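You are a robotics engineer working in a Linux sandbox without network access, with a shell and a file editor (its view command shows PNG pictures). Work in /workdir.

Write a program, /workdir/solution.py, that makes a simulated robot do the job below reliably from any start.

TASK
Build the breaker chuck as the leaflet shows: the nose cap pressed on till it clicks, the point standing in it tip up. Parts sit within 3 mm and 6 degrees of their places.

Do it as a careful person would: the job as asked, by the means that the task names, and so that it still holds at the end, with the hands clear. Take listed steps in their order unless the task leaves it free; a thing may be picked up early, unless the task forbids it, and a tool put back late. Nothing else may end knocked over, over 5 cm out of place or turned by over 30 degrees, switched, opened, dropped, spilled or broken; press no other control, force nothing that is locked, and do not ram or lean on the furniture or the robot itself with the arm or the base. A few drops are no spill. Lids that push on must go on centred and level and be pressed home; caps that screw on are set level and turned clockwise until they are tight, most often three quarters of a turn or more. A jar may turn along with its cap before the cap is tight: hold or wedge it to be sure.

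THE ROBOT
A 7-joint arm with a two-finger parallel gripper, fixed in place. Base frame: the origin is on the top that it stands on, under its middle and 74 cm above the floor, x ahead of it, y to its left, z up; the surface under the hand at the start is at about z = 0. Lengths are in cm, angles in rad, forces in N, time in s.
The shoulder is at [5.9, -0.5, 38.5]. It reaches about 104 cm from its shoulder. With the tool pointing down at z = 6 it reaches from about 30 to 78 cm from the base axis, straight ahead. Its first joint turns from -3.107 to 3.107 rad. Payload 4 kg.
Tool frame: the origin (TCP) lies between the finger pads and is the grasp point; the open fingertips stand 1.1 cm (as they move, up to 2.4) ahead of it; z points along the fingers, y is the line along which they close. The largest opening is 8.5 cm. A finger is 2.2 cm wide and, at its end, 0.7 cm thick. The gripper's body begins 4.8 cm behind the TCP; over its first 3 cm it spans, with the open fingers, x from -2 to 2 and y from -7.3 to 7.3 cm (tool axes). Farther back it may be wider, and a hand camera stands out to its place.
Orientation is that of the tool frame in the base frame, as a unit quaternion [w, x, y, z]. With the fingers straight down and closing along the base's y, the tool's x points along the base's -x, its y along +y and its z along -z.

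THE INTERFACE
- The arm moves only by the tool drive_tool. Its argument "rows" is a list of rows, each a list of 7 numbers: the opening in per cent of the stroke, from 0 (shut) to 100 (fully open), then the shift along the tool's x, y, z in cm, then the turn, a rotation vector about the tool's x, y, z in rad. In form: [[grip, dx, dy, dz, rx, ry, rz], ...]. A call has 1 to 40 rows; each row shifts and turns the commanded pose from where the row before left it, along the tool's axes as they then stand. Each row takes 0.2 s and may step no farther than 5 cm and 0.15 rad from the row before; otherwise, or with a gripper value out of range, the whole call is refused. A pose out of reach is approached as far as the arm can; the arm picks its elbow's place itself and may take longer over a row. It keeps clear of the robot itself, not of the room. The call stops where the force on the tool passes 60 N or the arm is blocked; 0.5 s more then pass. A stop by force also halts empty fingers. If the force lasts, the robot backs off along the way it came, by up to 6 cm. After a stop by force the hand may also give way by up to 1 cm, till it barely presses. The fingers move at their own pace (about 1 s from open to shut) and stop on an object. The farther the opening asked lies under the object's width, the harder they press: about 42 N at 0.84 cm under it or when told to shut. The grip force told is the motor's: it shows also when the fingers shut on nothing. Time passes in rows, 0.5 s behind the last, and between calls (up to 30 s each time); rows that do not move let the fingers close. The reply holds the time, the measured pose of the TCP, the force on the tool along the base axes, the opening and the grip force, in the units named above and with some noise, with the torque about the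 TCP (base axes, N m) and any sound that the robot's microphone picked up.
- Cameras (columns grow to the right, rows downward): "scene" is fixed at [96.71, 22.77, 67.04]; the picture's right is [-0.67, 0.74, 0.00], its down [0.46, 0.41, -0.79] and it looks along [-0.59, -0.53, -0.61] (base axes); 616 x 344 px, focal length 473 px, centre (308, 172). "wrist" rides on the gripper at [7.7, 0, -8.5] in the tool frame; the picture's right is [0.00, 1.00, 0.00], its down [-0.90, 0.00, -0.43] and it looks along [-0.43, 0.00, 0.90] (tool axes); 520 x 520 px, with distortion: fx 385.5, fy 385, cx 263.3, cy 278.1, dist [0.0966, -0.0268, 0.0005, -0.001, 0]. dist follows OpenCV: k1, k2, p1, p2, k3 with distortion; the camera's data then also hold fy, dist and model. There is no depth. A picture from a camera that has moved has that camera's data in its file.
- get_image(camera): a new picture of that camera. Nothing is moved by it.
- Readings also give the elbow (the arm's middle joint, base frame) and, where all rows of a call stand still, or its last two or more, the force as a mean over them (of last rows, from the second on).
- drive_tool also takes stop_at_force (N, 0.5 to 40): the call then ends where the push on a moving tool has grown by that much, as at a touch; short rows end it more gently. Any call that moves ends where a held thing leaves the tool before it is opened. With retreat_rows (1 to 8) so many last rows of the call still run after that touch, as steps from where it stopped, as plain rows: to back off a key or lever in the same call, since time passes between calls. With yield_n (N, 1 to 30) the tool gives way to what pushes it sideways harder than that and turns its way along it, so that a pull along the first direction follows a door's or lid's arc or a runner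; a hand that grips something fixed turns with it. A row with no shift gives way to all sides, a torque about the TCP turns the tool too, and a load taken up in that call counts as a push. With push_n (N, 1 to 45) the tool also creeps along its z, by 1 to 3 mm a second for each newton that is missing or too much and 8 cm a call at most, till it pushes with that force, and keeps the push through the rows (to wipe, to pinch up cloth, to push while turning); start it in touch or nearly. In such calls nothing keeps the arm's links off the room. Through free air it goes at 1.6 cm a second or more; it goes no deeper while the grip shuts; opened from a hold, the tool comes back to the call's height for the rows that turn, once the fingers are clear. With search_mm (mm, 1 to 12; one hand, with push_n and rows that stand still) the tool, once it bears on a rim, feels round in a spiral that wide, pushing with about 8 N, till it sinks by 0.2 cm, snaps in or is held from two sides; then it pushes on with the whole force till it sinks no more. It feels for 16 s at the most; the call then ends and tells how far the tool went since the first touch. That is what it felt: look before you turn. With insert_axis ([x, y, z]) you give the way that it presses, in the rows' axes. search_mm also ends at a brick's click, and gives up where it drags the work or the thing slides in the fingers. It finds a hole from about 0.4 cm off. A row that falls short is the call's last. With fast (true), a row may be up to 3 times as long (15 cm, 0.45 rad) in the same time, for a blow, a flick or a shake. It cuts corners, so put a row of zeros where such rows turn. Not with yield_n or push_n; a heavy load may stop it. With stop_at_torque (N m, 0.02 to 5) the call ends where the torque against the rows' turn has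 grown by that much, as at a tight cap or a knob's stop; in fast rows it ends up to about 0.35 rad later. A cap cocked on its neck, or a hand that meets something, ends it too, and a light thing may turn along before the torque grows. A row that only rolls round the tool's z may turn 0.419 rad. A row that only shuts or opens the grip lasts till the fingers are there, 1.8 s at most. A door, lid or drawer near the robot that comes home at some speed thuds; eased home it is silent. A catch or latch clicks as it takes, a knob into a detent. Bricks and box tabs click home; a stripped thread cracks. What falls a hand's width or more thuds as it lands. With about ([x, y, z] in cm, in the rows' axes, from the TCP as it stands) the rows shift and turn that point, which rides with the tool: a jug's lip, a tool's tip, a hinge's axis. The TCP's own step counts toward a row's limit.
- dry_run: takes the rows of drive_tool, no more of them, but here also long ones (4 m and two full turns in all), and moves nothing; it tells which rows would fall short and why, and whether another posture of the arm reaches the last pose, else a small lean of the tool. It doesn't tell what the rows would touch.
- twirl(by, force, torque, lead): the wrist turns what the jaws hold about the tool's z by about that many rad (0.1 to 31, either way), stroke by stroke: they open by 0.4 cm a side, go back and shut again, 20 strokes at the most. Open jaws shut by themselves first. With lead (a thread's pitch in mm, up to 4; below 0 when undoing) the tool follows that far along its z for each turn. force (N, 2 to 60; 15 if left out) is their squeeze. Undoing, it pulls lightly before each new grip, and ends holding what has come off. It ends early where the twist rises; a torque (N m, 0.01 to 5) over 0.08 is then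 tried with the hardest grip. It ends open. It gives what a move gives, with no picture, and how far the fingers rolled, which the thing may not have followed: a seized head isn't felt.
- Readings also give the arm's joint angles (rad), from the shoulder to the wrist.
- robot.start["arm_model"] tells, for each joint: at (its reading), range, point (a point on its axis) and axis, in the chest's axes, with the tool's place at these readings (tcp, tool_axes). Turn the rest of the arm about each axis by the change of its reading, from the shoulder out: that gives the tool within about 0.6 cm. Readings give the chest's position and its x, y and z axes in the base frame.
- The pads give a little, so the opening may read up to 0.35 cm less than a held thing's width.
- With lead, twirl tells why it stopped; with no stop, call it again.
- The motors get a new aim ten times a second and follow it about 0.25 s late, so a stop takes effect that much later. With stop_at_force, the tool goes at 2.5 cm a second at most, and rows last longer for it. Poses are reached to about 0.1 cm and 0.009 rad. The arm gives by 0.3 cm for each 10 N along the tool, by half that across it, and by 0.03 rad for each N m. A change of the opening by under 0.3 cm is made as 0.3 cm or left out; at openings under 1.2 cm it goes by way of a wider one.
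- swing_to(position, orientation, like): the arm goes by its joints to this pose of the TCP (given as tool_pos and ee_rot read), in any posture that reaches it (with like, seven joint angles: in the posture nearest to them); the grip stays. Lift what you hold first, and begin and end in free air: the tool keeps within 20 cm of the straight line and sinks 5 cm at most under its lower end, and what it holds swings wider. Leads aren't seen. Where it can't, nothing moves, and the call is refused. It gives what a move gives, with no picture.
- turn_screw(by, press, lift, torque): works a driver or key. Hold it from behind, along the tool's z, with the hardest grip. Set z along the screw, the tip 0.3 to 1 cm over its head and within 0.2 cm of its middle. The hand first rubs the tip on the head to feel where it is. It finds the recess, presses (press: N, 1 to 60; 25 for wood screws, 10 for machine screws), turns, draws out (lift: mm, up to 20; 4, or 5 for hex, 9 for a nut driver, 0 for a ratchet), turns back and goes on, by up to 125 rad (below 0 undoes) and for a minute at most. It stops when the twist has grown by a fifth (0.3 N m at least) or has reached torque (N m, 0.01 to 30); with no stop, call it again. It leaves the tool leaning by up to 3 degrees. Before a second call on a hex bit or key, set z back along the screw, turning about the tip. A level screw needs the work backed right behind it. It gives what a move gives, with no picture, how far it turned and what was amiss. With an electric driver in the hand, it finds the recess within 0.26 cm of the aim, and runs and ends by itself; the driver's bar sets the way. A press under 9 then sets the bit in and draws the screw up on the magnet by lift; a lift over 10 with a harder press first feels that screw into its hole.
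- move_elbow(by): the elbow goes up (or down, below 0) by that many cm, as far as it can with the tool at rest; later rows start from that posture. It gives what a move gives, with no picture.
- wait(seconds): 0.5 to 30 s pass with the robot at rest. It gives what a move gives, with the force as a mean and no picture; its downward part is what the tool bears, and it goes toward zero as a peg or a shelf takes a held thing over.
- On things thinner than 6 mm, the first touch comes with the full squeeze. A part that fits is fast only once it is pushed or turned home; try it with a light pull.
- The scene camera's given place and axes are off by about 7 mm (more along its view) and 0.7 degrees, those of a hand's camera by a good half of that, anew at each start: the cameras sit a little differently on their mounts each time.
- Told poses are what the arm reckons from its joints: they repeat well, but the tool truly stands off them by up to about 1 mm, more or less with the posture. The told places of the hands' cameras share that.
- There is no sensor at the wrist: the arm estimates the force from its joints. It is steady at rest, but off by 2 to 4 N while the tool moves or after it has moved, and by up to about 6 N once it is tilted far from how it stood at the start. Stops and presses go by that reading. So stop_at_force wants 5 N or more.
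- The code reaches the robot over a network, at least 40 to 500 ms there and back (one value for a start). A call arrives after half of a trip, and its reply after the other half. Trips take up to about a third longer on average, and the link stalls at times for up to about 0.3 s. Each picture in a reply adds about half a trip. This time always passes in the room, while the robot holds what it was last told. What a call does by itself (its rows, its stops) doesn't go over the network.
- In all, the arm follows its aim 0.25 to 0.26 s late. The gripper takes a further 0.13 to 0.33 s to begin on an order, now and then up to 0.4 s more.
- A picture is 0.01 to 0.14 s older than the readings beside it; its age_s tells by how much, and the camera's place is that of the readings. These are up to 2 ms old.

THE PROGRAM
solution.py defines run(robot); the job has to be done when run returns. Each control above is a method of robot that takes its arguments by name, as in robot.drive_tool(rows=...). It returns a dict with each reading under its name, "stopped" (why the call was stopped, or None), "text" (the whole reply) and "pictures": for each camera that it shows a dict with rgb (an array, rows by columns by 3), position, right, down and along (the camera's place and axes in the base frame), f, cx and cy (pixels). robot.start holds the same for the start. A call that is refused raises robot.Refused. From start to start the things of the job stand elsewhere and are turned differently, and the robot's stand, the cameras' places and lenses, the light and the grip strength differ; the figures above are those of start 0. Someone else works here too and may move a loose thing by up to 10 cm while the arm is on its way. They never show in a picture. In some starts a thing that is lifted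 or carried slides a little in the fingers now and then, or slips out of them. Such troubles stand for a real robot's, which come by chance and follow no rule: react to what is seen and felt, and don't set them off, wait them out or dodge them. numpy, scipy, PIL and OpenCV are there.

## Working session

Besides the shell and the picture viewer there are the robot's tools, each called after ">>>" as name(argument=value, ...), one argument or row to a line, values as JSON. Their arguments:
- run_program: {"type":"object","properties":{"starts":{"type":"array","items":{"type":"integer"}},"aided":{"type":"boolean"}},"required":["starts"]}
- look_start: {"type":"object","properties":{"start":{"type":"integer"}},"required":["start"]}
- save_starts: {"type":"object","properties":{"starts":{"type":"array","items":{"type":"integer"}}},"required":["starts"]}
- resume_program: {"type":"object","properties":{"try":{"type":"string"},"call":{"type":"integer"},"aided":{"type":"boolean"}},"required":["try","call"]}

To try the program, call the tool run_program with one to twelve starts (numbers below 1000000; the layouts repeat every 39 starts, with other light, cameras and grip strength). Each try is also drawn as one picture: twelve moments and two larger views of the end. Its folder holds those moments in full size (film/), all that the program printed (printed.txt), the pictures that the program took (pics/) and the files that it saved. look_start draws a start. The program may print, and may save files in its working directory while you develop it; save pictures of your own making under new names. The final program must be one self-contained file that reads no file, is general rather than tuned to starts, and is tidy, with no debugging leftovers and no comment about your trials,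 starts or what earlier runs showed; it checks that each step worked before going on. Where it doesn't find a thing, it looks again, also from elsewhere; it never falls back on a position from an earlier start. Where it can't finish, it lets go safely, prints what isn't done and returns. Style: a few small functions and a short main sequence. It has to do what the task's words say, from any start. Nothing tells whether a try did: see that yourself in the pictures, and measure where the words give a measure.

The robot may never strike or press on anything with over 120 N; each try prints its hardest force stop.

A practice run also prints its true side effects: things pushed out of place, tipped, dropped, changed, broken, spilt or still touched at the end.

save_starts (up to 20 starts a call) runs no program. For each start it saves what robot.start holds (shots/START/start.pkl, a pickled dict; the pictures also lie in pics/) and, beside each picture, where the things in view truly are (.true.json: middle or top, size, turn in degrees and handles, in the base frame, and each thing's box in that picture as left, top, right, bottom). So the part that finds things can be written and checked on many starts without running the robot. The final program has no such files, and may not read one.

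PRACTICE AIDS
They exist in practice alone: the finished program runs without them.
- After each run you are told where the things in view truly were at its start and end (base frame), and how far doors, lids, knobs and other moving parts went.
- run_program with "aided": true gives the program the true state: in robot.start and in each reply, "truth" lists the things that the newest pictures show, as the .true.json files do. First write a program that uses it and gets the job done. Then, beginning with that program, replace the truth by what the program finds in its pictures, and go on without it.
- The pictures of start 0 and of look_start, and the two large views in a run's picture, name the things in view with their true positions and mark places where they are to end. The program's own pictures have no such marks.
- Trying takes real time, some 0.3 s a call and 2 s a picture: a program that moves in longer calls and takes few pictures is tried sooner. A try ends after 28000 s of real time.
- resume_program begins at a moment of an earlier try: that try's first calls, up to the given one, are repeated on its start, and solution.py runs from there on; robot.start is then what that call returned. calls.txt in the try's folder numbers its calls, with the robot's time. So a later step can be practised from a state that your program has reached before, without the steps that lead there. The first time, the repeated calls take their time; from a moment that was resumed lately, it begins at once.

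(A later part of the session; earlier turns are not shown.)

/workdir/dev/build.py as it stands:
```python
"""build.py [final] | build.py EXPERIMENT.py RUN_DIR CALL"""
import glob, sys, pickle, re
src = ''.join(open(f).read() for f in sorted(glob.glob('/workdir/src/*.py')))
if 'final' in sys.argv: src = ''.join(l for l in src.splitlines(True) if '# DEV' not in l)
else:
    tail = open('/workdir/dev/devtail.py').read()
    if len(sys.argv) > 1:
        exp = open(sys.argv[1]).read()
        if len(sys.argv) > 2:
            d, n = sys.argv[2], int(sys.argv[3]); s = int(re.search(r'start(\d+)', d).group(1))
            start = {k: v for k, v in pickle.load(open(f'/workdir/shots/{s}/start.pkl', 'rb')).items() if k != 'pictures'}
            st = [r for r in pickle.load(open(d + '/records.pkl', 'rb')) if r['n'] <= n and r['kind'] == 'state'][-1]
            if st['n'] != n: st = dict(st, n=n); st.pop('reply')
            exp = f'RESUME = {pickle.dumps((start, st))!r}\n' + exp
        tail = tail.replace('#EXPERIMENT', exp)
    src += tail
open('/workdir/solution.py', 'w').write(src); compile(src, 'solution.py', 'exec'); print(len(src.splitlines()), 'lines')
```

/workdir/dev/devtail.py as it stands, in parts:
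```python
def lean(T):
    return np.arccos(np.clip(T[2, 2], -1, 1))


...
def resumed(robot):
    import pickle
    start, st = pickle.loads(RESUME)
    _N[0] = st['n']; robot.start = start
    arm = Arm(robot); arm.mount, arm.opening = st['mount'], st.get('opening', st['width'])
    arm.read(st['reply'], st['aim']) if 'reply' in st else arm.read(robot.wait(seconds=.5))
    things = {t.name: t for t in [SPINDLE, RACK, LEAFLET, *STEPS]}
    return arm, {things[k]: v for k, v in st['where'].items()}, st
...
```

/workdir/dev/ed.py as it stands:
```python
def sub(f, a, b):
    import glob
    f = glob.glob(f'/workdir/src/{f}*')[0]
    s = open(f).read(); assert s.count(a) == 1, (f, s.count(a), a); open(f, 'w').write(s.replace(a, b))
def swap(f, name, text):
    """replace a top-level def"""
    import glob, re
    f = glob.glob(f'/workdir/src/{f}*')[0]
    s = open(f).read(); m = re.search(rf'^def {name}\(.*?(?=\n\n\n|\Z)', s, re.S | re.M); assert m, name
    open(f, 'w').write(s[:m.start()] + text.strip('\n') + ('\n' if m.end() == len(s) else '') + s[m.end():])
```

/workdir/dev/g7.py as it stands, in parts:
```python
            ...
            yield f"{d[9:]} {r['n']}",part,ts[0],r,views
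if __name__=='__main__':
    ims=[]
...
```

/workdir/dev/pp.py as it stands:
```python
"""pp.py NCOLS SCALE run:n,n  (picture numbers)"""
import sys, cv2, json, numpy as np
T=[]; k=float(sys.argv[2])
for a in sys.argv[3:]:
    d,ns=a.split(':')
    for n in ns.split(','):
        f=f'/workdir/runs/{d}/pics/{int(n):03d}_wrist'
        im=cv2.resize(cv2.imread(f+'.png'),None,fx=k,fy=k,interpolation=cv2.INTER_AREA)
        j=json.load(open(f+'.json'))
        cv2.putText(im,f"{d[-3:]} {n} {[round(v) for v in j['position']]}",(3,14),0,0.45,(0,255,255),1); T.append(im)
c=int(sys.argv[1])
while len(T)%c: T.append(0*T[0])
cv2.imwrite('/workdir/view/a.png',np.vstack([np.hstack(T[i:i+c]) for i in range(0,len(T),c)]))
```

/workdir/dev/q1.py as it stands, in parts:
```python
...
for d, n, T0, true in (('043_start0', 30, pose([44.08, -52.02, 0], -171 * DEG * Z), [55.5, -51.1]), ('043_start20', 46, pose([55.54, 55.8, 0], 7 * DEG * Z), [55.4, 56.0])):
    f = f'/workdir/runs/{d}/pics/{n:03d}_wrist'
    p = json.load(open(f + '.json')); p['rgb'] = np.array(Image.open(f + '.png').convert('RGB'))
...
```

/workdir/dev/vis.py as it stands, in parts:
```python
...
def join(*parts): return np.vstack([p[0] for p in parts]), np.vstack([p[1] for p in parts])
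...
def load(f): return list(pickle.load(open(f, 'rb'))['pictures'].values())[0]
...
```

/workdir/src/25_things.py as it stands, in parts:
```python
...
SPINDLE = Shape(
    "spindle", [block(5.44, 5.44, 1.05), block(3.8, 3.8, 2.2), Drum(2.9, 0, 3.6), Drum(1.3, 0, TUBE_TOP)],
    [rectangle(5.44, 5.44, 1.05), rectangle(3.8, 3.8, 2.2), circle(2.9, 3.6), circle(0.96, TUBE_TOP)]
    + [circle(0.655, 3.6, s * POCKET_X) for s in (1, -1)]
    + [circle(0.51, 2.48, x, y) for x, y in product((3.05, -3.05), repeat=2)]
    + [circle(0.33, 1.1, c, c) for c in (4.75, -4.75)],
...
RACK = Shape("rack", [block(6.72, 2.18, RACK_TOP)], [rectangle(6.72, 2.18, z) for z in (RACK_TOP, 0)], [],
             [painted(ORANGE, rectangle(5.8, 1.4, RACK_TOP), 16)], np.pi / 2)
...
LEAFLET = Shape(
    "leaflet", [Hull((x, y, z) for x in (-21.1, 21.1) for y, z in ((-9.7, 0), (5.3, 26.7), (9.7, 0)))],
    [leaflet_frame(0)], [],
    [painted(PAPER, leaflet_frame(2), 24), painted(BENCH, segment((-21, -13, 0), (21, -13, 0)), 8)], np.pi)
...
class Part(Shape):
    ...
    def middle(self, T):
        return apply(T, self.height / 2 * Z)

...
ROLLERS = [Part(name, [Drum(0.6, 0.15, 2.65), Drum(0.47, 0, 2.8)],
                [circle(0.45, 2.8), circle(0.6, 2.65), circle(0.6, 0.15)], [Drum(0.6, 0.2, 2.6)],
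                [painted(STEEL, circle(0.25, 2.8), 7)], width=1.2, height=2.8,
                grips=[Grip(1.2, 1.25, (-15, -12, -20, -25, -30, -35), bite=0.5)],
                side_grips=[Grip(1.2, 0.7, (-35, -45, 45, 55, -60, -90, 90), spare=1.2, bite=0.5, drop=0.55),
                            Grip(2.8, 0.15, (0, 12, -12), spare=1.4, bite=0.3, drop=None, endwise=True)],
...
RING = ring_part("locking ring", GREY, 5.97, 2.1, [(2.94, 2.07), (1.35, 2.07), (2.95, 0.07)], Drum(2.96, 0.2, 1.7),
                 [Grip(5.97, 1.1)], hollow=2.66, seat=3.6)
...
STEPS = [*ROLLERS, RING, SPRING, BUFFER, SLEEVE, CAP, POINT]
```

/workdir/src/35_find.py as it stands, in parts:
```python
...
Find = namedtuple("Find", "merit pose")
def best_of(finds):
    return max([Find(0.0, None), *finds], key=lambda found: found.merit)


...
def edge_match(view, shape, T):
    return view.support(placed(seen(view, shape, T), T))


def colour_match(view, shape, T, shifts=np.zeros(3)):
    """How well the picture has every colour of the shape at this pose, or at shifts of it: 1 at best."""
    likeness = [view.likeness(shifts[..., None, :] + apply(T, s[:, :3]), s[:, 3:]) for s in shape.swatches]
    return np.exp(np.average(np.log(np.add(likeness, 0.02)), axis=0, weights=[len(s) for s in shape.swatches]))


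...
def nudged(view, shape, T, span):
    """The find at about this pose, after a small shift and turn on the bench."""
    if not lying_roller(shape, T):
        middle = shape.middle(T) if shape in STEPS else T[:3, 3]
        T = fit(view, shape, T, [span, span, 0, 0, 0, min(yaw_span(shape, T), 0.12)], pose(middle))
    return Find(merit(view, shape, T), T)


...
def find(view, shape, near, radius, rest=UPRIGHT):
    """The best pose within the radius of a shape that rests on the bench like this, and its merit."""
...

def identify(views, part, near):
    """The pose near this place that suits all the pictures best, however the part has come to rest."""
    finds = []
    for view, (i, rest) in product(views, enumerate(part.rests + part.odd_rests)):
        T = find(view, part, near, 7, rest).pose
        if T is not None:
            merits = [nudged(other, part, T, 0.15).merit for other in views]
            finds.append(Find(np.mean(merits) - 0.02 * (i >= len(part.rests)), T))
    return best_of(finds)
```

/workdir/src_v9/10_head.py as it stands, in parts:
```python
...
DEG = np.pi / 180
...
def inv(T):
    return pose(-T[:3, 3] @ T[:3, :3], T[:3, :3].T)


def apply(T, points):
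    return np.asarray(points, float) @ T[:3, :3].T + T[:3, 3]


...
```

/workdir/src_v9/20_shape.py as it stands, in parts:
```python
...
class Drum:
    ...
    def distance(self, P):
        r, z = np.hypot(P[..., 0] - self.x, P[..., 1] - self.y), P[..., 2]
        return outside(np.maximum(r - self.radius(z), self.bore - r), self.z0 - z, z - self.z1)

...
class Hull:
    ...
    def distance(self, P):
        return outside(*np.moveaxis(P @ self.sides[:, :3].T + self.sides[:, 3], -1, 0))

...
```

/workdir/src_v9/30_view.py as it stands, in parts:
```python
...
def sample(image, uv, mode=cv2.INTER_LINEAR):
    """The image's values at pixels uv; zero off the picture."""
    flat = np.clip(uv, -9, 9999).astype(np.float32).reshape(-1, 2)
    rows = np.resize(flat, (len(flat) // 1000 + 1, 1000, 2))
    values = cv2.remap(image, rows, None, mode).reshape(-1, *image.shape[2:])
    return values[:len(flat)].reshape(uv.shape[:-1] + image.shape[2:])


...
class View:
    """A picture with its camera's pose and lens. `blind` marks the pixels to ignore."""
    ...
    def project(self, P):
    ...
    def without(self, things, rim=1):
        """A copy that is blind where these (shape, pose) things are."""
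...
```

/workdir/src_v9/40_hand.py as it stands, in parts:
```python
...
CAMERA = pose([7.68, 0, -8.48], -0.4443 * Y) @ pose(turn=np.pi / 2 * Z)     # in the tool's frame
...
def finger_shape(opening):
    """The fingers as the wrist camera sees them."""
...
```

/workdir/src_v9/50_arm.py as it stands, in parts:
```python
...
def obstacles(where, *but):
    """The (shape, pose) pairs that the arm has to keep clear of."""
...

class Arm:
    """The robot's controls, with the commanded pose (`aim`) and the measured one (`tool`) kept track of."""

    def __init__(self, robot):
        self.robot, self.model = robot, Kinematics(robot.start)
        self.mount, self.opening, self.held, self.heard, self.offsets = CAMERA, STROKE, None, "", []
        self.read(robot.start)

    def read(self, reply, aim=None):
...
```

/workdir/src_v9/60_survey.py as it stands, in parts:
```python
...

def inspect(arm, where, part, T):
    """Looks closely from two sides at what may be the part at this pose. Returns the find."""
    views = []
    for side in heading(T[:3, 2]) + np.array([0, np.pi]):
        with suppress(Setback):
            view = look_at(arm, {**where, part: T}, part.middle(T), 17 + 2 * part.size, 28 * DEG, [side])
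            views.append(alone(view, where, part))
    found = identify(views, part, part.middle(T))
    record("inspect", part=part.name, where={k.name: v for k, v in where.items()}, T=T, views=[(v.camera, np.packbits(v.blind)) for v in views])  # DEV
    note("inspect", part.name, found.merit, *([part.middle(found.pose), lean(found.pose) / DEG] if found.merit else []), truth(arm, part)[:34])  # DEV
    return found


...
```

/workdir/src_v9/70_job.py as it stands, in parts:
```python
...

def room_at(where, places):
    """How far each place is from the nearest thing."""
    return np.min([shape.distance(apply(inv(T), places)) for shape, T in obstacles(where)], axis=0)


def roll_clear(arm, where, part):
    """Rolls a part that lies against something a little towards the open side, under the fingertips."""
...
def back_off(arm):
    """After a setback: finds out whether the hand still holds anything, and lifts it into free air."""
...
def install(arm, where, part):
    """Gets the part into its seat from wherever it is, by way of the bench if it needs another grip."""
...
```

```bash
cd /workdir; cat > dev/q3.py <<'EOF'
import glob; exec(''.join(open(f).read() for f in sorted(glob.glob('/workdir/src/*.py'))) + open('/workdir/dev/devtail.py').read())
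import pickle, json, sys, time
from PIL import Image
part = ROLLERS[0]; new = list(part.odd_rests); old = new[:-4]
files = sorted(glob.glob('/workdir/runs/*/records.pkl'))
k = 0
for f in files:
    try: R = [r for r in pickle.load(open(f, 'rb')) if r['kind'] == 'inspect' and 'roller' in r['part'] and 'views' in r]
    except Exception: continue
    if not R: continue
    d = f.rsplit('/', 1)[0]
    P = [(j, json.load(open(j))) for j in sorted(glob.glob(d + '/pics/*_wrist.json'))]
    for r in R[:3]:
        k += 1
        if k % 2 != int(sys.argv[1]): continue
        views = []
        for cam, blind in r['views']:
            j, p = min(P, key=lambda x: np.linalg.norm(x[1]['position'] - cam[:3, 3]) + 20 * np.linalg.norm(x[1]['along'] - cam[:3, 2]))
            v = View(dict(p, rgb=np.array(Image.open(j[:-5] + '.png').convert('RGB')))); v.camera = cam
            v.blind = np.unpackbits(blind)[:520 * 520].reshape(520, 520); views.append(v)
        out = []
        for rests in (old, new):
            part.odd_rests = rests; t = time.time()
            F = identify(views, part, part.middle(r['T']))
            out.append(f'{F.merit:.2f} {part.middle(F.pose).round(1)} {lean(F.pose) / DEG:.0f}' if F.merit else '-')
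        print(d.split('/')[-1], r['n'], out[0], '| same' if out[0] == out[1] else '| ' + out[1], flush=True)
EOF
(python dev/q3.py 0 > /tmp/a0 2>&1 &) ; timeout 550 python dev/q3.py 1 > /tmp/a1 2>&1; sleep 15; sort /tmp/a0 /tmp/a1
```

```text
023_start12 41 0.86 [40.7 27.6  0.6] 90 | same
023_start12 92 0.82 [43.9 31.   0.6] 90 | same
023_start16 110 0.66 [42.2 28.7  0.6] 90 | 0.73 [42.1 28.8  1.2] 62
023_start16 42 0.81 [46.8 38.9  0.6] 90 | same
023_start21 105 0.30 [75.8 22.8  0.6] 90 | 0.38 [74.2 21.1  1.2] 62
023_start21 43 0.81 [49.1 37.   0.6] 90 | same
023_start21 95 0.36 [74.3 22.1  3.6] 90 | 0.41 [74.4 22.9  1.5] 35
023_start29 108 0.77 [44.  32.3  0.6] 90 | same
023_start29 156 0.16 [44.5 28.4  3.6] 90 | 0.20 [49.3 25.1  1.5] 35
023_start29 41 0.84 [45.2 32.1  0.6] 90 | same
023_start4 101 0.19 [81.5 -1.8  3.4] 0 | 0.22 [78.2 -4.2  1.5] 35
023_start4 41 0.63 [40.3 -0.4  0.6] 90 | same
023_start4 92 0.23 [64.7 -2.3  1.4] 0 | 0.26 [56.5 -5.1  1.5] 35
023_start7 120 0.24 [35.1 27.4  1.4] 0 | same
023_start7 130 0.17 [59.6 48.2  1.4] 0 | 0.19 [62.1 44.4  1.5] 35
023_start7 45 0.89 [48.4 34.6  0.6] 90 | same
024_start21 112 0.33 [74.4 22.9  3.6] 90 | 0.36 [73.6 23.5  1.2] 62
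024_start21 64 0.30 [73.3 23.4  0.6] 90 | 0.35 [73.4 23.3  1.2] 62
024_start21 72 0.32 [29.3 27.7  1.4] 0 | same
024_start29 119 0.71 [45.  31.3  0.6] 90 | same
024_start29 47 0.60 [34.1 38.2  0.6] 90 | 0.65 [34.1 38.3  1.2] 62
024_start4 63 0.31 [29.8  9.6  1.4] 0 | same
024_start4 71 0.24 [79.1 -4.3  1.4] 0 | 0.27 [81.7 -1.   1.5] 35
024_start4 78 0.26 [ 39.2 -48.9   1.4] 0 | same
024_start7 105 0.43 [47.1 33.4  0.6] 90 | 0.55 [47.2 33.7  1.2] 62
024_start7 60 0.43 [47.1 33.4  0.6] 90 | 0.53 [47.2 33.7  1.2] 62
024_start7 75 0.18 [-5.3 58.7  1.4] 0 | same
027_start98 46 0.64 [51.  27.8  0.6] 90 | 0.79 [51.3 27.9  1.2] 62
027_start98 70 0.86 [52.5 18.3  0.6] 90 | same
038_start162 73 0.58 [ 58.8 -21.    1.4] 0 | same
046_start212 72 0.72 [37.1 23.4  0.6] 90 | 0.82 [37.2 23.3  1.2] 62
046_start212 98 0.63 [47.4 10.6  0.6] 90 | same
050_start232 30 0.50 [42.8 36.6  0.6] 90 | 0.67 [43.3 36.7  1.2] 62
```

```bash
cd /workdir; cat > /tmp/e.py <<'EOF'
exec(open('/workdir/dev/ed.py').read())
swap('35', 'identify', '''def identify(views, part, near):
    """Finds near this place for each way in which the part may have come to rest, rated by all the pictures."""
    for view, (i, rest) in product(views, enumerate(part.rests + part.odd_rests)):
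        T = find(view, part, near, 7, rest).pose
        if T is not None:
            merits = [nudged(other, part, T, 0.15).merit for other in views]
            yield Find(np.mean(merits) - 0.02 * (i >= len(part.rests)), T)
''')
sub('60', '''def inspect(arm''', '''def could_rest(where, part, T):
    """A roller that leans has to have something to lean on."""
    leans = part in ROLLERS and 0.1 < T[2, 2] < 0.9
    return not leans or room_at(where, apply(T, np.outer([0.75, 1], part.height * Z))).min() < 0.9


def inspect(arm''')
sub('60', 'found = identify(views, part, part.middle(T))', 'found = best_of(f for f in identify(views, part, part.middle(T)) if could_rest(where, part, f.pose))')
room = '''def room_at(where, places):
    """How far each place is from the nearest thing."""
    return np.min([shape.distance(apply(inv(T), places)) for shape, T in obstacles(where)], axis=0)


'''
sub('70', room, '')
sub('50', 'class Arm:', room + 'class Arm:')
EOF
python /tmp/e.py; tail -c 300 src/35_find.py | cat -A | tail -3
python - <<'EOF'
s=open('/workdir/dev/q3.py').read()
s=s.replace("F = identify(views, part, part.middle(r['T']))","things = {t.name: t for t in [SPINDLE, RACK, LEAFLET, *STEPS]}; where = {things[k]: v for k, v in r['where'].items() if k in things}\n            F = best_of(f for f in identify(views, part, part.middle(r['T'])) if could_rest(where, part, f.pose))")
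open('/workdir/dev/q3.py','w').write(s)
EOF
(python dev/q3.py 0 > /tmp/a0 2>&1 &) ; timeout 550 python dev/q3.py 1 > /tmp/a1 2>&1; sleep 15; sort /tmp/a0 /tmp/a1 | grep -v same; cat /tmp/a0 /tmp/a1 | wc -l
```

```text
        if T is not None:$
            merits = [nudged(other, part, T, 0.15).merit for other in views]$
            yield Find(np.mean(merits) - 0.02 * (i >= len(part.rests)), T)$
024_start4 71 0.24 [79.1 -4.3  1.4] 0 | 0.27 [81.7 -1.   1.5] 35
024_start7 105 0.43 [47.1 33.4  0.6] 90 | 0.55 [47.2 33.7  1.2] 62
024_start7 60 0.43 [47.1 33.4  0.6] 90 | 0.53 [47.2 33.7  1.2] 62
050_start232 30 0.50 [42.8 36.6  0.6] 90 | 0.67 [43.3 36.7  1.2] 62
33
```

```bash
cd /workdir; grep -h "inspect" runs/024_start7/log.txt | head -5 | cut -c1-160; python - <<'EOF'
import pickle, numpy as np
R=[r for r in pickle.load(open('runs/024_start7/records.pkl','rb')) if r['kind']=='inspect'][0]
print({k: v[:3,3].round(1).tolist() for k,v in R['where'].items()})
print([ (t['name'],t['centre'],t.get('tilt')) for t in R['truth'] if 'roller' in t['name']])
EOF
```

```text
[60] inspect first locking roller 0.43 [47.08 33.39  0.6 ] 90.0 TRUE [47.3, 33.8, 1.1] tilt 64 in 
[75] inspect first locking roller 0.18 [-5.29 58.69  1.4 ] 0.0 TRUE [47.3, 33.8, 1.1] tilt 64 in 
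[105] inspect first locking roller 0.43 [47.05 33.39  0.6 ] 90.0 TRUE [47.3, 33.8, 1.1] tilt 64 in 
[119] inspect first locking roller 0.16 [-5.1  59.54  1.4 ] 0.0 TRUE [47.3, 33.8, 1.1] tilt 64 in 
[145] inspect first locking roller 0.4 [46.88 33.51  0.6 ] 90.0 TRUE [47.3, 33.8, 1.1] tilt 64 in 
{'spindle': [42.5, 28.9, 0.0], 'rack': [56.8, 42.0, -0.0], 'leaflet': [64.1, 8.2, -0.0], 'buffer ring': [55.8, 27.2, 0.0], 'grip sleeve': [26.1, 29.6, 0.0], 'locking ring': [47.1, 16.9, -0.0], 'nose cap': [47.9, 46.8, 0.0], 'coil spring': [36.5, 2.9, -0.0], 'second locking roller': [56.7, 41.9, 2.0], 'point': [59.4, 45.6, 0.4]}
[('locking roller', [56.8, 41.8, 3.4], 0), ('locking roller', [47.3, 33.8, 1.1], 64)]
```

```bash
cd /workdir; grep -n "SETBACK" runs/024_start7/log.txt | head -3 | cut -c1-160; python - <<'EOF'
import pickle
print([(r['n'], r['label']) for r in pickle.load(open('runs/024_start7/records.pkl','rb')) if r['kind']=='state'][:5])
EOF
ls shots/7/start.pkl; sed -n 40,58p runs/024_start7/calls.txt | tr '\n' ';'
```

```text
[(19, 'surveyed'), (19, 'first locking roller'), (35, 'setback'), (35, 'first locking roller'), (75, 'setback')]
shots/7/start.pkl
40 93.4 s swing_to;41 93.4 s get_image;42 94.1 s get_image;43 96.2 s swing_to;44 96.3 s get_image;45 98.8 s swing_to;46 98.9 s get_image;47 102.4 s swing_to;48 102.5 s get_image;49 104.9 s swing_to;50 105.0 s get_image;51 105.5 s get_image;52 108.3 s swing_to;53 108.3 s get_image;54 111.4 s swing_to;55 111.5 s get_image;56 115.1 s swing_to;57 118.4 s swing_to;58 121.7 s swing_to;
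```

```bash
cd /workdir; cat > dev/x13.py <<'EOF'
def run(robot):
    global ECHO
    arm, where, st = resumed(robot)
    where.pop(ROLLERS[0], None)
    for i in range(4):
        try:
            install(arm, where, ROLLERS[0]); print('seated'); break
        except Setback as s:
            print('SETBACK', s); back_off(arm)
    print('\n'.join(l[:150] for l in _LOG if any(k in l for k in ('inspect', 'plan', 'close', 'gripped', 'in hand', 'push', 'check', 'roll '))))
EOF
python dev/build.py dev/x13.py runs/024_start7 35
```

```text
1598 lines
```

>>> resume_program(
  try="024_start7",
  call=35,
  aided=true,
)

```text
start 7: the program ran to its end; ended at 202 s after 63 calls; force stops 0; side effects: none; picture: runs/051_start7/film.png
truly, at the start (base frame, cm): locking roller middle [56.8, 41.8, 3.4], turned -126.0 degrees; locking roller middle [54.3, 38.4, 3.4], turned -126.0 degrees; locking ring middle [47.0, 16.9, 1.1], turned -122.0 degrees; coil spring middle [36.5, 2.8, 1.2], turned -84.0 degrees; buffer ring middle [55.7, 27.2, 0.6], turned 129.0 degrees; grip sleeve middle [26.1, 29.5, 2.0], turned 90.0 degrees; short breaker point middle [59.5, 45.5, 8.4], turned -126.0 degrees; rubber nose cap middle [48.0, 46.8, 0.9], turned -69.0 degrees; chuck leaflet middle [64.2, 7.8, 13.3], turned -129.0 degrees
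truly, at the end (base frame, cm): locking roller middle [56.8, 41.8, 3.4], turned -126.0 degrees; locking roller middle [43.7, 30.5, 3.8], turned -93.0 degrees; locking ring middle [47.0, 16.9, 1.1], turned -122.0 degrees; coil spring middle [36.5, 2.8, 1.2], turned -84.0 degrees; buffer ring middle [55.7, 27.2, 0.6], turned 129.0 degrees; grip sleeve middle [26.1, 29.5, 2.0], turned 90.0 degrees; short breaker point middle [59.5, 45.5, 8.4], turned -126.0 degrees; rubber nose cap middle [48.0, 46.8, 0.9], turned -69.0 degrees; chuck leaflet middle [64.2, 7.8, 13.3], turned -129.0 degrees
seated
[56] inspect first locking roller 0.59 [47.19 33.64  1.19] 62.0 TRUE [47.3, 33.8, 1.1] tilt 64 in 
[56] plan first locking roller [48.07 34.51  0.53] lean 62.0 cost 26.53 tilt 60.0 yaw 44.4
[61] close first locking roller 0.79 [48.07 34.51  0.53] 62.0 [0.41 0.78]
[61] plan first locking roller [48.07 34.51  0.53] lean 62.0 cost 26.14 tilt 60.0 yaw 44.96
[65] gripped 1.21 32.3 off [-0.06  0.02  0.01]
[68] in hand [ 0.03  0.06 -0.23] -0.0 [-0.16  0.53] w 1.21 31.8 TRUE [47.3, 33.8, 9.1] tilt 64 in tool [ 0.46 -0.05  2.73] SLID
[72] plan first locking roller [32.71 46.27  0.6 ] lean 90.0 cost 6.95 tilt 35.0 yaw 60.0
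[74] close first locking roller 0.94 [32.65 46.2   0.6 ] 90.0 [0.47 0.94]
[74] plan first locking roller [32.65 46.2   0.6 ] lean 90.0 cost 6.9 tilt 35.0 yaw 60.13
[78] gripped 1.15 36.2 off [-0.11 -0.   -0.03]
[81] in hand [-0.08  0.01 -0.02] 0.1 [0.5  0.56] w 1.15 35.6 TRUE [31.9, 44.9, 8.6] tilt 90 in tool [-0.31  0.02  2.65] 
[87] in hand [-0.    0.07  0.  ] 0.04 [0.58 0.57] w 1.15 35.8 TRUE [44.2, 31.3, 15.1] tilt 0 in tool [-0.28  0.03  2.61] 
[90] in hand [ 0.02 -0.01  0.  ] -0.1 [0.42 0.42] w 1.15 35.8 TRUE [43.6, 30.5, 5.6] tilt 0 in tool [-0.31  0.09  2.62] 
[92] push [ 0.03  0.01 -0.1 ] [ 2.7  0.6 -0.7] 1.15 True
[98] check first locking roller 0.68 [0.28]
calls 98 cpu 6
```

```bash
cd /workdir; cp -r src src_v10; python dev/build.py final; cp solution.py final_v8.py; awk 'length>120' solution.py; grep -n "note(\|record(\|truth\|DEV\|state(\|open(\|pickle" solution.py; diff final_v7.py final_v8.py
```

```text
1500 lines
264a265
>             self.odd_rests += [self.tipped(a) for a in (-62, -35, 35, 62) if self.two_way]
620c621
<     options = np.vstack([places + yaw * Z for yaw in 0.3 * np.arange(11)])
---
>     options = np.vstack([places + yaw * Z for yaw in 0.3 * np.arange(-5, 6)])
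640,641c641
<     """The pose near this place that suits all the pictures best, however the part has come to rest."""
<     finds = []
---
>     """Finds near this place for each way in which the part may have come to rest, rated by all the pictures."""
646,647c646
<             finds.append(Find(np.mean(merits) - 0.02 * (i >= len(part.rests)), T))
<     return best_of(finds)
---
>             yield Find(np.mean(merits) - 0.02 * (i >= len(part.rests)), T)
796a796,800
> def room_at(where, places):
>     """How far each place is from the nearest thing."""
>     return np.min([shape.distance(apply(inv(T), places)) for shape, T in obstacles(where)], axis=0)
> 
> 
961a966,971
> def could_rest(where, part, T):
>     """A roller that leans has to have something to lean on."""
>     leans = part in ROLLERS and 0.1 < T[2, 2] < 0.9
>     return not leans or room_at(where, apply(T, np.outer([0.75, 1], part.height * Z))).min() < 0.9
> 
> 
969c979
<     found = identify(views, part, part.middle(T))
---
>     found = best_of(f for f in identify(views, part, part.middle(T)) if could_rest(where, part, f.pose))
1126,1130d1135
< 
< 
< def room_at(where, places):
<     """How far each place is from the nearest thing."""
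<     return np.min([shape.distance(apply(inv(T), places)) for shape, T in obstacles(where)], axis=0)
```

>>> run_program(
  starts=[240,241,242,243,244,245,246,247,248,249,250,251],
)

```text
start 240: the program ran to its end; ended at 531 s after 262 calls; force stops 0; side effects: none; picture: runs/052_start240/film.png
truly, at the start (base frame, cm): locking roller middle [69.7, -20.6, 3.4], turned -171.0 degrees; locking roller middle [65.5, -21.3, 3.4], turned -171.0 degrees; locking ring middle [43.3, -32.0, 1.1], turned -4.0 degrees; coil spring middle [45.8, -9.6, 1.2], turned 141.0 degrees; buffer ring middle [22.5, -41.0, 0.6], turned -57.0 degrees; grip sleeve middle [25.0, -24.7, 2.0], turned -76.0 degrees; short breaker point middle [74.2, -19.9, 8.4], turned -171.0 degrees; rubber nose cap middle [86.5, -11.9, 0.9], turned 5.0 degrees
truly, at the end (base frame, cm): locking ring middle [50.4, -19.7, 4.7], turned 20.0 degrees; grip sleeve middle [50.5, -19.7, 7.7], turned 7.0 degrees; short breaker point middle [50.5, -19.6, 14.0], turned -171.0 degrees; rubber nose cap middle [50.5, -19.6, 10.7], turned -91.0 degrees
Trying again: the buffer ring isn't between the fingers.
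The chuck is built.

start 241: the program ran to its end; ended at 588 s after 293 calls; force stops 0; side effects: none; picture: runs/052_start241/film.png
truly, at the start (base frame, cm): locking roller middle [56.8, 41.8, 3.4], turned -126.0 degrees; locking roller middle [54.3, 38.4, 3.4], turned -126.0 degrees; locking ring middle [47.0, 16.9, 1.1], turned -122.0 degrees; coil spring middle [36.5, 2.8, 1.2], turned -84.0 degrees; buffer ring middle [55.7, 27.2, 0.6], turned 129.0 degrees; grip sleeve middle [26.1, 29.5, 2.0], turned 90.0 degrees; short breaker point middle [59.5, 45.5, 8.4], turned -126.0 degrees; rubber nose cap middle [48.0, 46.8, 0.9], turned -69.0 degrees
truly, at the end (base frame, cm): locking ring middle [42.6, 28.9, 4.7], turned -108.0 degrees; grip sleeve middle [42.5, 29.0, 7.7], turned 106.0 degrees; short breaker point middle [42.5, 28.9, 14.0], turned -126.0 degrees; rubber nose cap middle [42.5, 28.9, 10.7], turned -84.0 degrees
Trying again: the locking ring isn't between the fingers.
Trying again: the nose cap slipped in the fingers.
The chuck is built.

start 242: the program ran to its end; ended at 446 s after 233 calls; force stops 0; side effects: none; picture: runs/052_start242/film.png
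truly, at the start (base frame, cm): locking roller middle [36.0, 14.4, 3.4], turned -36.0 degrees; locking roller middle [39.4, 11.9, 3.4], turned -36.0 degrees; locking ring middle [63.3, -7.5, 1.1], turned 93.0 degrees; coil spring middle [54.0, -15.2, 1.2], turned -111.0 degrees; buffer ring middle [70.7, -13.3, 0.6], turned -28.0 degrees; grip sleeve middle [45.0, -11.3, 2.0], turned -16.0 degrees; short breaker point middle [32.3, 17.1, 8.4], turned -36.0 degrees; rubber nose cap middle [38.6, 0.8, 0.9], turned 123.0 degrees; chuck leaflet middle [58.4, 27.3, 13.3], turned -49.0 degrees
truly, at the end (base frame, cm): locking ring middle [48.9, 0.2, 4.7], turned 178.0 degrees; grip sleeve middle [48.8, 0.2, 7.7], turned -7.0 degrees; short breaker point middle [48.9, 0.0, 14.0], turned -111.0 degrees; rubber nose cap middle [48.9, 0.1, 10.7], turned 132.0 degrees
The chuck is built.

start 243: the program ran to its end; ended at 548 s after 272 calls; force stops 0; side effects: none; picture: runs/052_start243/film.png
truly, at the start (base frame, cm): locking roller middle [25.3, 25.6, 3.4], turned 9.0 degrees; locking roller middle [29.5, 26.3, 3.4], turned 9.0 degrees; locking ring middle [32.7, 38.0, 1.1], turned -167.0 degrees; coil spring middle [72.8, 24.8, 1.2], turned -80.0 degrees; buffer ring middle [44.3, 37.7, 0.6], turned 109.0 degrees; grip sleeve middle [81.1, 35.0, 2.0], turned -12.0 degrees; short breaker point middle [20.8, 24.9, 8.4], turned 9.0 degrees; rubber nose cap middle [59.4, 30.0, 0.9], turned 62.0 degrees; chuck leaflet middle [39.4, 55.3, 13.3], turned 6.0 degrees
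truly, at the end (base frame, cm): locking ring middle [44.4, 24.6, 4.7], turned 172.0 degrees; grip sleeve middle [44.5, 24.7, 7.7], turned 78.0 degrees; short breaker point middle [44.5, 24.6, 14.0], turned -81.0 degrees; rubber nose cap middle [44.5, 24.6, 10.7], turned 70.0 degrees; chuck leaflet middle [39.4, 55.3, 13.3], turned 6.0 degrees
Trying again: the coil spring slipped in the fingers.
Trying again: the grip sleeve slipped in the fingers.
The chuck is built.

start 244: the program ran to its end; ended at 2521 s after 863 calls; force stops 0; side effects: none; picture: runs/052_start244/film.png
truly, at the start (base frame, cm): locking roller middle [30.3, 25.6, 3.4], turned 9.0 degrees; locking roller middle [34.5, 26.3, 3.4], turned 9.0 degrees; locking ring middle [77.8, 23.8, 1.1], turned 118.0 degrees; coil spring middle [64.8, 35.6, 1.2], turned 176.0 degrees; buffer ring middle [42.3, 37.3, 0.6], turned 4.0 degrees; grip sleeve middle [50.9, 11.8, 2.0], turned -172.0 degrees; short breaker point middle [25.8, 24.9, 8.4], turned 9.0 degrees; rubber nose cap middle [30.7, 5.9, 0.9], turned 106.0 degrees; chuck leaflet middle [41.6, 55.6, 13.3], turned 7.0 degrees
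truly, at the end (base frame, cm): locking roller middle [51.5, 24.9, 3.8], turned -72.0 degrees; locking ring middle [64.9, 6.4, 3.0], turned -150.0 degrees; coil spring middle [64.8, 35.6, 1.2], turned 176.0 degrees; buffer ring middle [42.3, 37.3, 0.6], turned 4.0 degrees; grip sleeve middle [50.9, 11.8, 2.0], turned -172.0 degrees; rubber nose cap middle [30.7, 5.9, 0.9], turned 106.0 degrees
Trying again: the first locking roller slipped in the fingers.
Trying again: the first locking roller slipped in the fingers.
Trying again: the locking ring slipped in the fingers.
Trying again: the locking ring isn't where it was thought to be.
Trying again: the locking ring isn't where it was thought to be.
Trying again: the locking ring isn't where it was thought to be.
Trying again: the locking ring isn't where it was thought to be.
Trying again: the locking ring isn't where it was thought to be.
Trying again: the locking ring isn't where it was thought to be.
Trying again: the locking ring isn't where it was thought to be.
Trying again: the locking ring isn't where it was thought to be.
Stopped: the locking ring isn't where it was thought to be. Not done: locking ring, coil spring, buffer ring, grip sleeve, nose cap, point.

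start 245: the program ran to its end; ended at 441 s after 234 calls; force stops 0; side effects: none; picture: runs/052_start245/film.png
truly, at the start (base frame, cm): locking roller middle [36.0, 14.4, 3.4], turned -36.0 degrees; locking roller middle [39.4, 11.9, 3.4], turned -36.0 degrees; locking ring middle [81.2, -9.6, 1.1], turned 156.0 degrees; coil spring middle [42.6, 4.8, 1.2], turned 65.0 degrees; buffer ring middle [56.8, -15.2, 0.6], turned 41.0 degrees; grip sleeve middle [64.6, -3.8, 2.0], turned 70.0 degrees; short breaker point middle [32.3, 17.1, 8.4], turned -36.0 degrees; rubber nose cap middle [34.4, 0.0, 0.9], turned -146.0 degrees; chuck leaflet middle [64.2, 22.8, 13.3], turned -48.0 degrees
truly, at the end (base frame, cm): locking ring middle [48.9, 0.1, 4.7], turned -90.0 degrees; grip sleeve middle [48.9, 0.0, 7.7], turned 154.0 degrees; short breaker point middle [48.9, 0.1, 14.0], turned -96.0 degrees; rubber nose cap middle [48.9, 0.1, 10.7], turned -151.0 degrees
The chuck is built.

start 246: the program ran to its end; ended at 422 s after 221 calls; force stops 0; side effects: none; picture: runs/052_start246/film.png
truly, at the start (base frame, cm): locking roller middle [30.3, 25.6, 3.4], turned 9.0 degrees; locking roller middle [34.5, 26.3, 3.4], turned 9.0 degrees; locking ring middle [61.4, 18.4, 1.1], turned -89.0 degrees; coil spring middle [40.3, 17.3, 1.2], turned 178.0 degrees; buffer ring middle [44.6, 36.2, 0.6], turned -87.0 degrees; grip sleeve middle [73.7, 13.3, 2.0], turned -152.0 degrees; short breaker point middle [25.8, 24.9, 8.4], turned 9.0 degrees; rubber nose cap middle [61.2, 30.5, 0.9], turned -171.0 degrees; chuck leaflet middle [42.4, 54.3, 13.3], turned 7.0 degrees
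truly, at the end (base frame, cm): locking ring middle [49.5, 24.6, 4.7], turned -50.0 degrees; grip sleeve middle [49.5, 24.7, 7.7], turned -113.0 degrees; short breaker point middle [49.5, 24.6, 14.0], turned -81.0 degrees; rubber nose cap middle [49.5, 24.6, 10.7], turned -177.0 degrees
The chuck is built.

start 247: the program ran to its end; ended at 430 s after 231 calls; force stops 0; side effects: none; picture: runs/052_start247/film.png
truly, at the start (base frame, cm): locking roller middle [20.6, 69.7, 3.4], turned -81.0 degrees; locking roller middle [21.3, 65.5, 3.4], turned -81.0 degrees; locking ring middle [5.8, 37.5, 1.1], turned -8.0 degrees; coil spring middle [27.3, 43.5, 1.2], turned -146.0 degrees; buffer ring middle [42.4, 22.4, 0.6], turned 129.0 degrees; grip sleeve middle [25.3, 33.6, 2.0], turned -33.0 degrees; short breaker point middle [19.9, 74.2, 8.4], turned -81.0 degrees; rubber nose cap middle [28.6, 60.0, 0.9], turned -56.0 degrees
truly, at the end (base frame, cm): locking ring middle [19.7, 50.4, 4.7], turned 1.0 degrees; grip sleeve middle [19.7, 50.5, 7.7], turned 21.0 degrees; short breaker point middle [19.7, 50.5, 14.0], turned -80.0 degrees; rubber nose cap middle [19.6, 50.5, 10.7], turned -48.0 degrees; chuck leaflet middle [49.5, 62.0, 13.3], turned -80.0 degrees
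The chuck is built.

start 248: the program ran to its end; ended at 417 s after 226 calls; force stops 0; side effects: none; picture: runs/052_start248/film.png
truly, at the start (base frame, cm): locking ring middle [56.8, 28.0, 1.1], turned 62.0 degrees; coil spring middle [65.0, 43.3, 1.2], turned 148.0 degrees; buffer ring middle [53.3, 38.6, 0.6], turned 163.0 degrees; grip sleeve middle [76.0, 45.4, 2.0], turned -102.0 degrees; short breaker point middle [20.8, 29.9, 8.4], turned 9.0 degrees; rubber nose cap middle [25.5, 38.6, 0.9], turned 6.0 degrees
truly, at the end (base frame, cm): locking ring middle [44.6, 29.6, 4.7], turned 26.0 degrees; grip sleeve middle [44.5, 29.6, 7.7], turned 162.0 degrees; short breaker point middle [44.5, 29.6, 14.0], turned -66.0 degrees; rubber nose cap middle [44.5, 29.6, 10.7], turned 0.0 degrees
The chuck is built.

start 249: the program ran to its end; ended at 560 s after 281 calls; force stops 0; side effects: none; picture: runs/052_start249/film.png
truly, at the start (base frame, cm): locking roller middle [35.3, 25.6, 3.4], turned 9.0 degrees; locking roller middle [39.5, 26.3, 3.4], turned 9.0 degrees; locking ring middle [69.7, 36.5, 1.1], turned 0.0 degrees; coil spring middle [46.4, 30.1, 1.2], turned 153.0 degrees; buffer ring middle [66.0, 27.2, 0.6], turned -143.0 degrees; grip sleeve middle [79.1, 42.5, 2.0], turned -134.0 degrees; short breaker point middle [30.8, 24.9, 8.4], turned 9.0 degrees; rubber nose cap middle [45.1, 7.0, 0.9], turned 153.0 degrees
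truly, at the end (base frame, cm): locking ring middle [54.5, 24.5, 4.7], turned -9.0 degrees; grip sleeve middle [54.5, 24.5, 7.7], turned 130.0 degrees; short breaker point middle [54.5, 24.6, 14.0], turned -81.0 degrees; rubber nose cap middle [54.5, 24.6, 10.7], turned 108.0 degrees
Trying again: the locking ring slipped in the fingers.
Trying again: the locking ring slipped in the fingers.
The chuck is built.

start 250: the program ran to its end; ended at 448 s after 243 calls; force stops 0; side effects: none; picture: runs/052_start250/film.png
truly, at the start (base frame, cm): locking ring middle [55.8, 39.6, 1.1], turned -18.0 degrees; coil spring middle [58.1, 21.1, 1.2], turned -61.0 degrees; buffer ring middle [76.2, 41.7, 0.6], turned -7.0 degrees; grip sleeve middle [64.5, 40.1, 2.0], turned -167.0 degrees; short breaker point middle [25.8, 29.9, 8.4], turned 9.0 degrees; rubber nose cap middle [70.2, 21.1, 0.9], turned -150.0 degrees; chuck leaflet middle [44.1, 58.8, 13.3], turned 11.0 degrees
truly, at the end (base frame, cm): locking ring middle [49.5, 29.7, 4.7], turned -23.0 degrees; grip sleeve middle [49.6, 29.7, 7.7], turned 173.0 degrees; short breaker point middle [49.6, 29.6, 14.0], turned -81.0 degrees; rubber nose cap middle [49.5, 29.6, 10.7], turned -140.0 degrees
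The chuck is built.

start 251: the program ran to its end; ended at 747 s after 366 calls; force stops 0; side effects: none; picture: runs/052_start251/film.png
truly, at the start (base frame, cm): locking roller middle [30.3, 30.6, 3.4], turned 9.0 degrees; locking roller middle [34.5, 31.3, 3.4], turned 9.0 degrees; locking ring middle [64.6, 35.6, 1.1], turned -165.0 degrees; coil spring middle [52.0, 19.2, 1.2], turned 77.0 degrees; buffer ring middle [70.8, 22.7, 0.6], turned 151.0 degrees; grip sleeve middle [42.2, 38.8, 2.0], turned -130.0 degrees; short breaker point middle [25.8, 29.9, 8.4], turned 9.0 degrees; rubber nose cap middle [63.0, 19.6, 0.9], turned -33.0 degrees; chuck leaflet middle [42.6, 60.4, 13.3], turned 9.0 degrees; circuit board middle [-15.4, 33.5, 0.7], turned 12.0 degrees
truly, at the end (base frame, cm): locking ring middle [49.6, 29.6, 4.7], turned -156.0 degrees; grip sleeve middle [49.6, 29.7, 7.7], turned -151.0 degrees; short breaker point middle [49.5, 29.6, 14.0], turned -49.0 degrees; rubber nose cap middle [49.5, 29.6, 10.7], turned -24.0 degrees
Trying again: the point slipped in the fingers.
Trying again: the fingers can't get round the point.
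The chuck is built.
```

```bash
cd /workdir; python - <<'EOF'
import glob, json, numpy as np
c=np.array([64.9,6.4,3.0]); out=[]
for f in sorted(glob.glob('runs/052_start244/pics/*_wrist.json'), key=lambda f:int(f.split('/')[-1].split('_')[0])):
    j=json.load(open(f)); p=np.array(j['position']); a=np.array(j['along']); n=int(f.split('/')[-1].split('_')[0])
    if 175<n<480:
        hit=p+a*(2-p[2])/a[2]; out.append(f"{n}:{hit[:2].round().astype(int).tolist()}h{p[2]:.0f}".replace(' ',''))
print(' '.join(out))
EOF
```

```text
178:[63,32]h14 182:[66,30]h22 195:[68,1]h15 199:[64,8]h40 203:[65,6]h25 207:[65,7]h25 210:[63,25]h50 214:[63,34]h23 219:[64,34]h23 222:[43,37]h50 224:[42,12]h50 226:[77,25]h50 229:[64,49]h50 232:[16,25]h25 236:[16,26]h28 241:[35,49]h50 243:[22,25]h49 245:[34,28]h25 248:[33,29]h25 252:[36,0]h49 254:[64,0]h50 257:[27,-17]h25 261:[27,-18]h28 265:[46,21]h25 269:[44,20]h25 272:[36,31]h25 277:[36,30]h25 279:[52,30]h25 283:[52,31]h25 289:[68,1]h15 293:[64,8]h40 296:[65,6]h25 301:[65,7]h25 303:[64,25]h50 307:[63,35]h23 311:[64,34]h23 313:[43,37]h50 316:[42,12]h50 318:[78,25]h50 320:[63,49]h50 323:[15,25]h25 327:[15,26]h28 331:[36,49]h50 334:[22,25]h49 336:[33,28]h25 339:[33,29]h25 342:[36,0]h49 344:[63,0]h50 347:[27,-17]h25 351:[27,-18]h28 357:[35,32]h25 361:[35,30]h25 363:[52,30]h25 366:[52,31]h25 369:[19,20]h28 374:[18,19]h22 379:[68,1]h15 383:[64,8]h40 386:[65,6]h25 391:[65,7]h25 393:[64,25]h50 397:[63,35]h23 401:[64,34]h23 403:[43,37]h50 405:[34,28]h25 408:[34,29]h25 412:[42,12]h50 414:[77,24]h50 416:[64,49]h50 419:[16,25]h25 423:[16,26]h28 427:[35,49]h50 429:[22,25]h49 431:[26,26]h25 436:[26,27]h27 439:[36,0]h49 441:[63,0]h50 444:[17,2]h22 447:[17,5]h23 451:[46,21]h25 454:[44,21]h25 457:[35,31]h25 462:[35,30]h25 464:[50,15]h25 468:[50,16]h25 471:[48,30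]h25 475:[48,31]h25
```

```bash
cd /workdir; python dev/pp.py 3 0.8 052_start244:182,195,199,203,207,254; ls runs/052_start244/pics | grep png | awk -F_ '$1>180 && $1<200' | tr '\n' ' '
```

```text
182_wrist.png 195_wrist.png 199_wrist.png 
```

View /workdir/view/a.png

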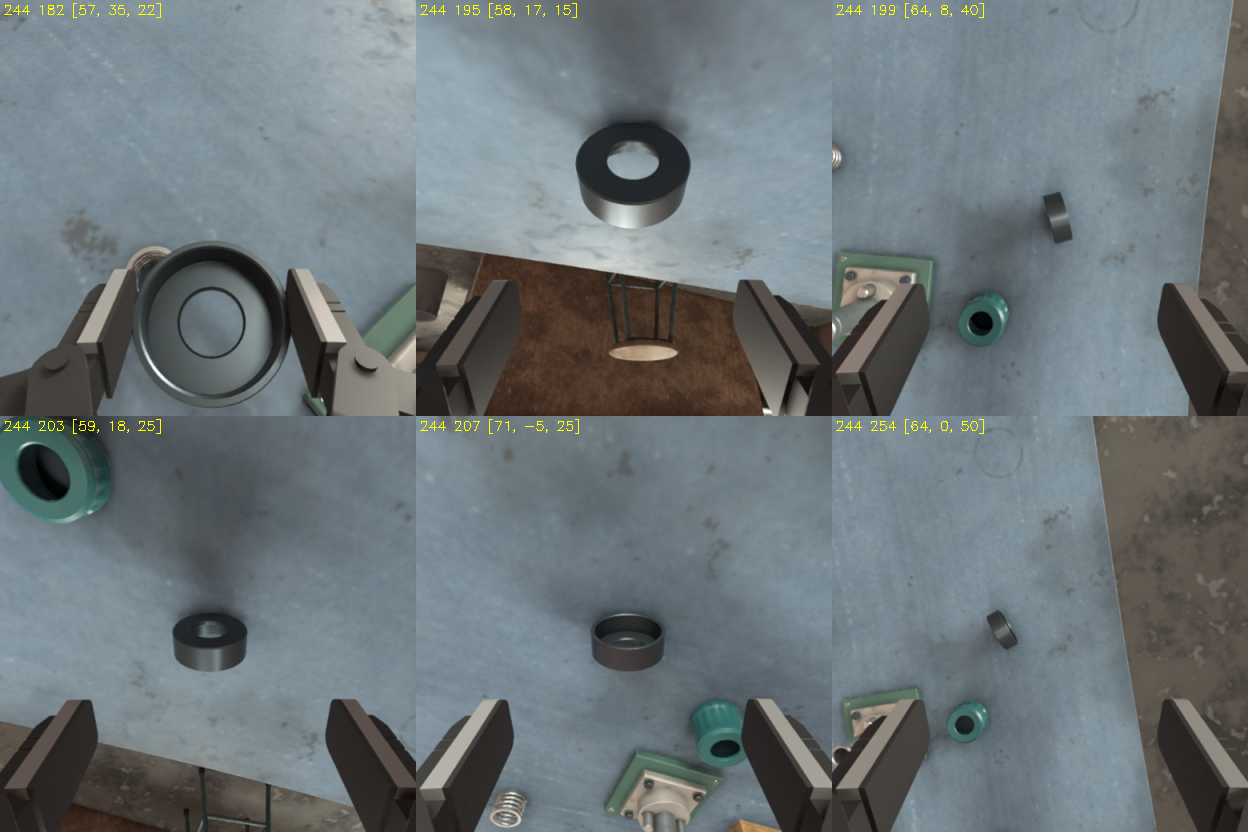

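```bash
cd /workdir; cat > dev/q4.py <<'EOF'
import glob; exec(''.join(open(f).read() for f in sorted(glob.glob('/workdir/src/*.py'))) + open('/workdir/dev/devtail.py').read())
import json
from PIL import Image
def load(d, n, w=8.5):
    f = f'/workdir/runs/{d}/pics/{n:03d}_wrist'
    p = json.load(open(f + '.json')); p['rgb'] = np.array(Image.open(f + '.png').convert('RGB'))
    v = View(p); return v.without([(finger_shape(w), v.camera @ inv(CAMERA))])
if __name__ == '__main__':
  for n in (195, 199, 203, 207, 289):
    v = load('052_start244', n)
    for rest in RING.rests:
        F = find(v, RING, np.array([64.9, 6.4, 3]), 13, rest)
        if F.merit:
            T = F.pose; sw = RING.swatches
            print(n, f'{F.merit:.2f} edge {edge_match(v, RING, T):.2f} colour {colour_match(v, RING, T):.2f}', RING.middle(T).round(1), T[:3, 2].round(2), [sample(v.colour, v.project(apply(T, s[:, :3]))).mean(0).round(2) for s in sw])
EOF
python dev/q4.py
```

```text
195 0.25 edge 0.16 colour 0.50 [67.2  4.5  1.1] [-0.  0.  1.] [array([ 0.05, -0.03, -0.6 ], dtype=float32), array([ 0.05, -0.04, -0.1 ], dtype=float32)]
195 0.20 edge 0.09 colour 0.70 [69.9  0.6  3. ] [ 0.99 -0.11 -0.  ] [array([ 0.07, -0.06, -0.06], dtype=float32), array([ 0.05, -0.04,  0.07], dtype=float32)]
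195 0.25 edge 0.15 colour 0.61 [67.   1.4  3. ] [-0.26  0.97 -0.  ] [array([ 0.07, -0.05, -0.39], dtype=float32), array([ 0.05, -0.04,  0.01], dtype=float32)]
195 0.25 edge 0.15 colour 0.58 [67.7 -5.6  1. ] [ 0.  0. -1.] [array([ 0.06, -0.05,  0.04], dtype=float32), array([ 0.24, -0.17, -0.64], dtype=float32)]
199 0.39 edge 0.29 colour 0.63 [66.5  7.1  1. ] [0. 0. 1.] [array([ 0.02, -0.02, -0.1 ], dtype=float32), array([-0.  , -0.  ,  0.04], dtype=float32)]
199 0.64 edge 0.61 colour 0.70 [64.9  6.3  3. ] [ 0.49 -0.87  0.  ] [array([ 0.09, -0.06, -0.55], dtype=float32), array([ 0.01, -0.01,  0.02], dtype=float32)]
199 0.62 edge 0.55 colour 0.75 [64.9  6.3  3. ] [-0.5   0.86 -0.  ] [array([ 0.08, -0.06, -0.55], dtype=float32), array([ 0.01, -0.01, -0.02], dtype=float32)]
199 0.30 edge 0.19 colour 0.66 [64.9  5.9  1.1] [ 0. -0. -1.] [array([ 0.06, -0.03, -0.44], dtype=float32), array([ 0.01, -0.01,  0.  ], dtype=float32)]
203 0.30 edge 0.22 colour 0.48 [66.   3.8  1.1] [-0.  0.  1.] [array([ 0.06, -0.03, -0.52], dtype=float32), array([ 0.02, -0.01, -0.37], dtype=float32)]
203 0.33 edge 0.22 colour 0.66 [63.   6.2  3. ] [ 0.93  0.36 -0.  ] [array([ 0.04, -0.03, -0.63], dtype=float32), array([ 0.02, -0.01,  0.03], dtype=float32)]
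203 0.34 edge 0.23 colour 0.64 [64.6  7.4  3. ] [-0.32  0.95  0.  ] [array([ 0.03, -0.02, -0.55], dtype=float32), array([ 0.  , -0.01,  0.03], dtype=float32)]
203 0.30 edge 0.24 colour 0.45 [65.   5.2  1.1] [ 0. -0. -1.] [array([ 0.02, -0.01, -0.78], dtype=float32), array([ 0.03, -0.01, -0.04], dtype=float32)]
207 0.34 edge 0.26 colour 0.52 [64.2  7.2  1.1] [-0. -0.  1.] [array([ 0.11, -0.06, -0.71], dtype=float32), array([ 0.05, -0.02, -0.19], dtype=float32)]
207 0.49 edge 0.48 colour 0.49 [64.8  6.6  3. ] [ 0.49 -0.87 -0.  ] [array([ 0.05, -0.05, -0.89], dtype=float32), array([ 0.01, -0.  ,  0.01], dtype=float32)]
207 0.69 edge 0.69 colour 0.68 [64.9  6.5  3. ] [-0.48  0.87 -0.  ] [array([ 0.1 , -0.06, -0.56], dtype=float32), array([ 0.01, -0.01,  0.04], dtype=float32)]
207 0.31 edge 0.21 colour 0.58 [64.9  6.7  1.1] [ 0. -0. -1.] [array([ 0.03, -0.03, -0.54], dtype=float32), array([ 0.01, -0.  , -0.03], dtype=float32)]
289 0.22 edge 0.10 colour 0.73 [63.6 -5.8  1. ] [0. 0. 1.] [array([ 0.05, -0.04,  0.02], dtype=float32), array([ 0.03, -0.03, -0.02], dtype=float32)]
289 0.26 edge 0.15 colour 0.66 [66.6  1.2  3. ] [ 0.03  1.   -0.  ] [array([ 0.07, -0.05, -0.35], dtype=float32), array([ 0.05, -0.04,  0.02], dtype=float32)]
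289 0.28 edge 0.17 colour 0.64 [67.   1.3  3. ] [-0.27  0.96 -0.  ] [array([ 0.06, -0.05, -0.37], dtype=float32), array([ 0.05, -0.04,  0.  ], dtype=float32)]
289 0.25 edge 0.15 colour 0.58 [67.5 -5.6  1. ] [-0.  0. -1.] [array([ 0.06, -0.04,  0.03], dtype=float32), array([ 0.25, -0.17, -0.65], dtype=float32)]
```

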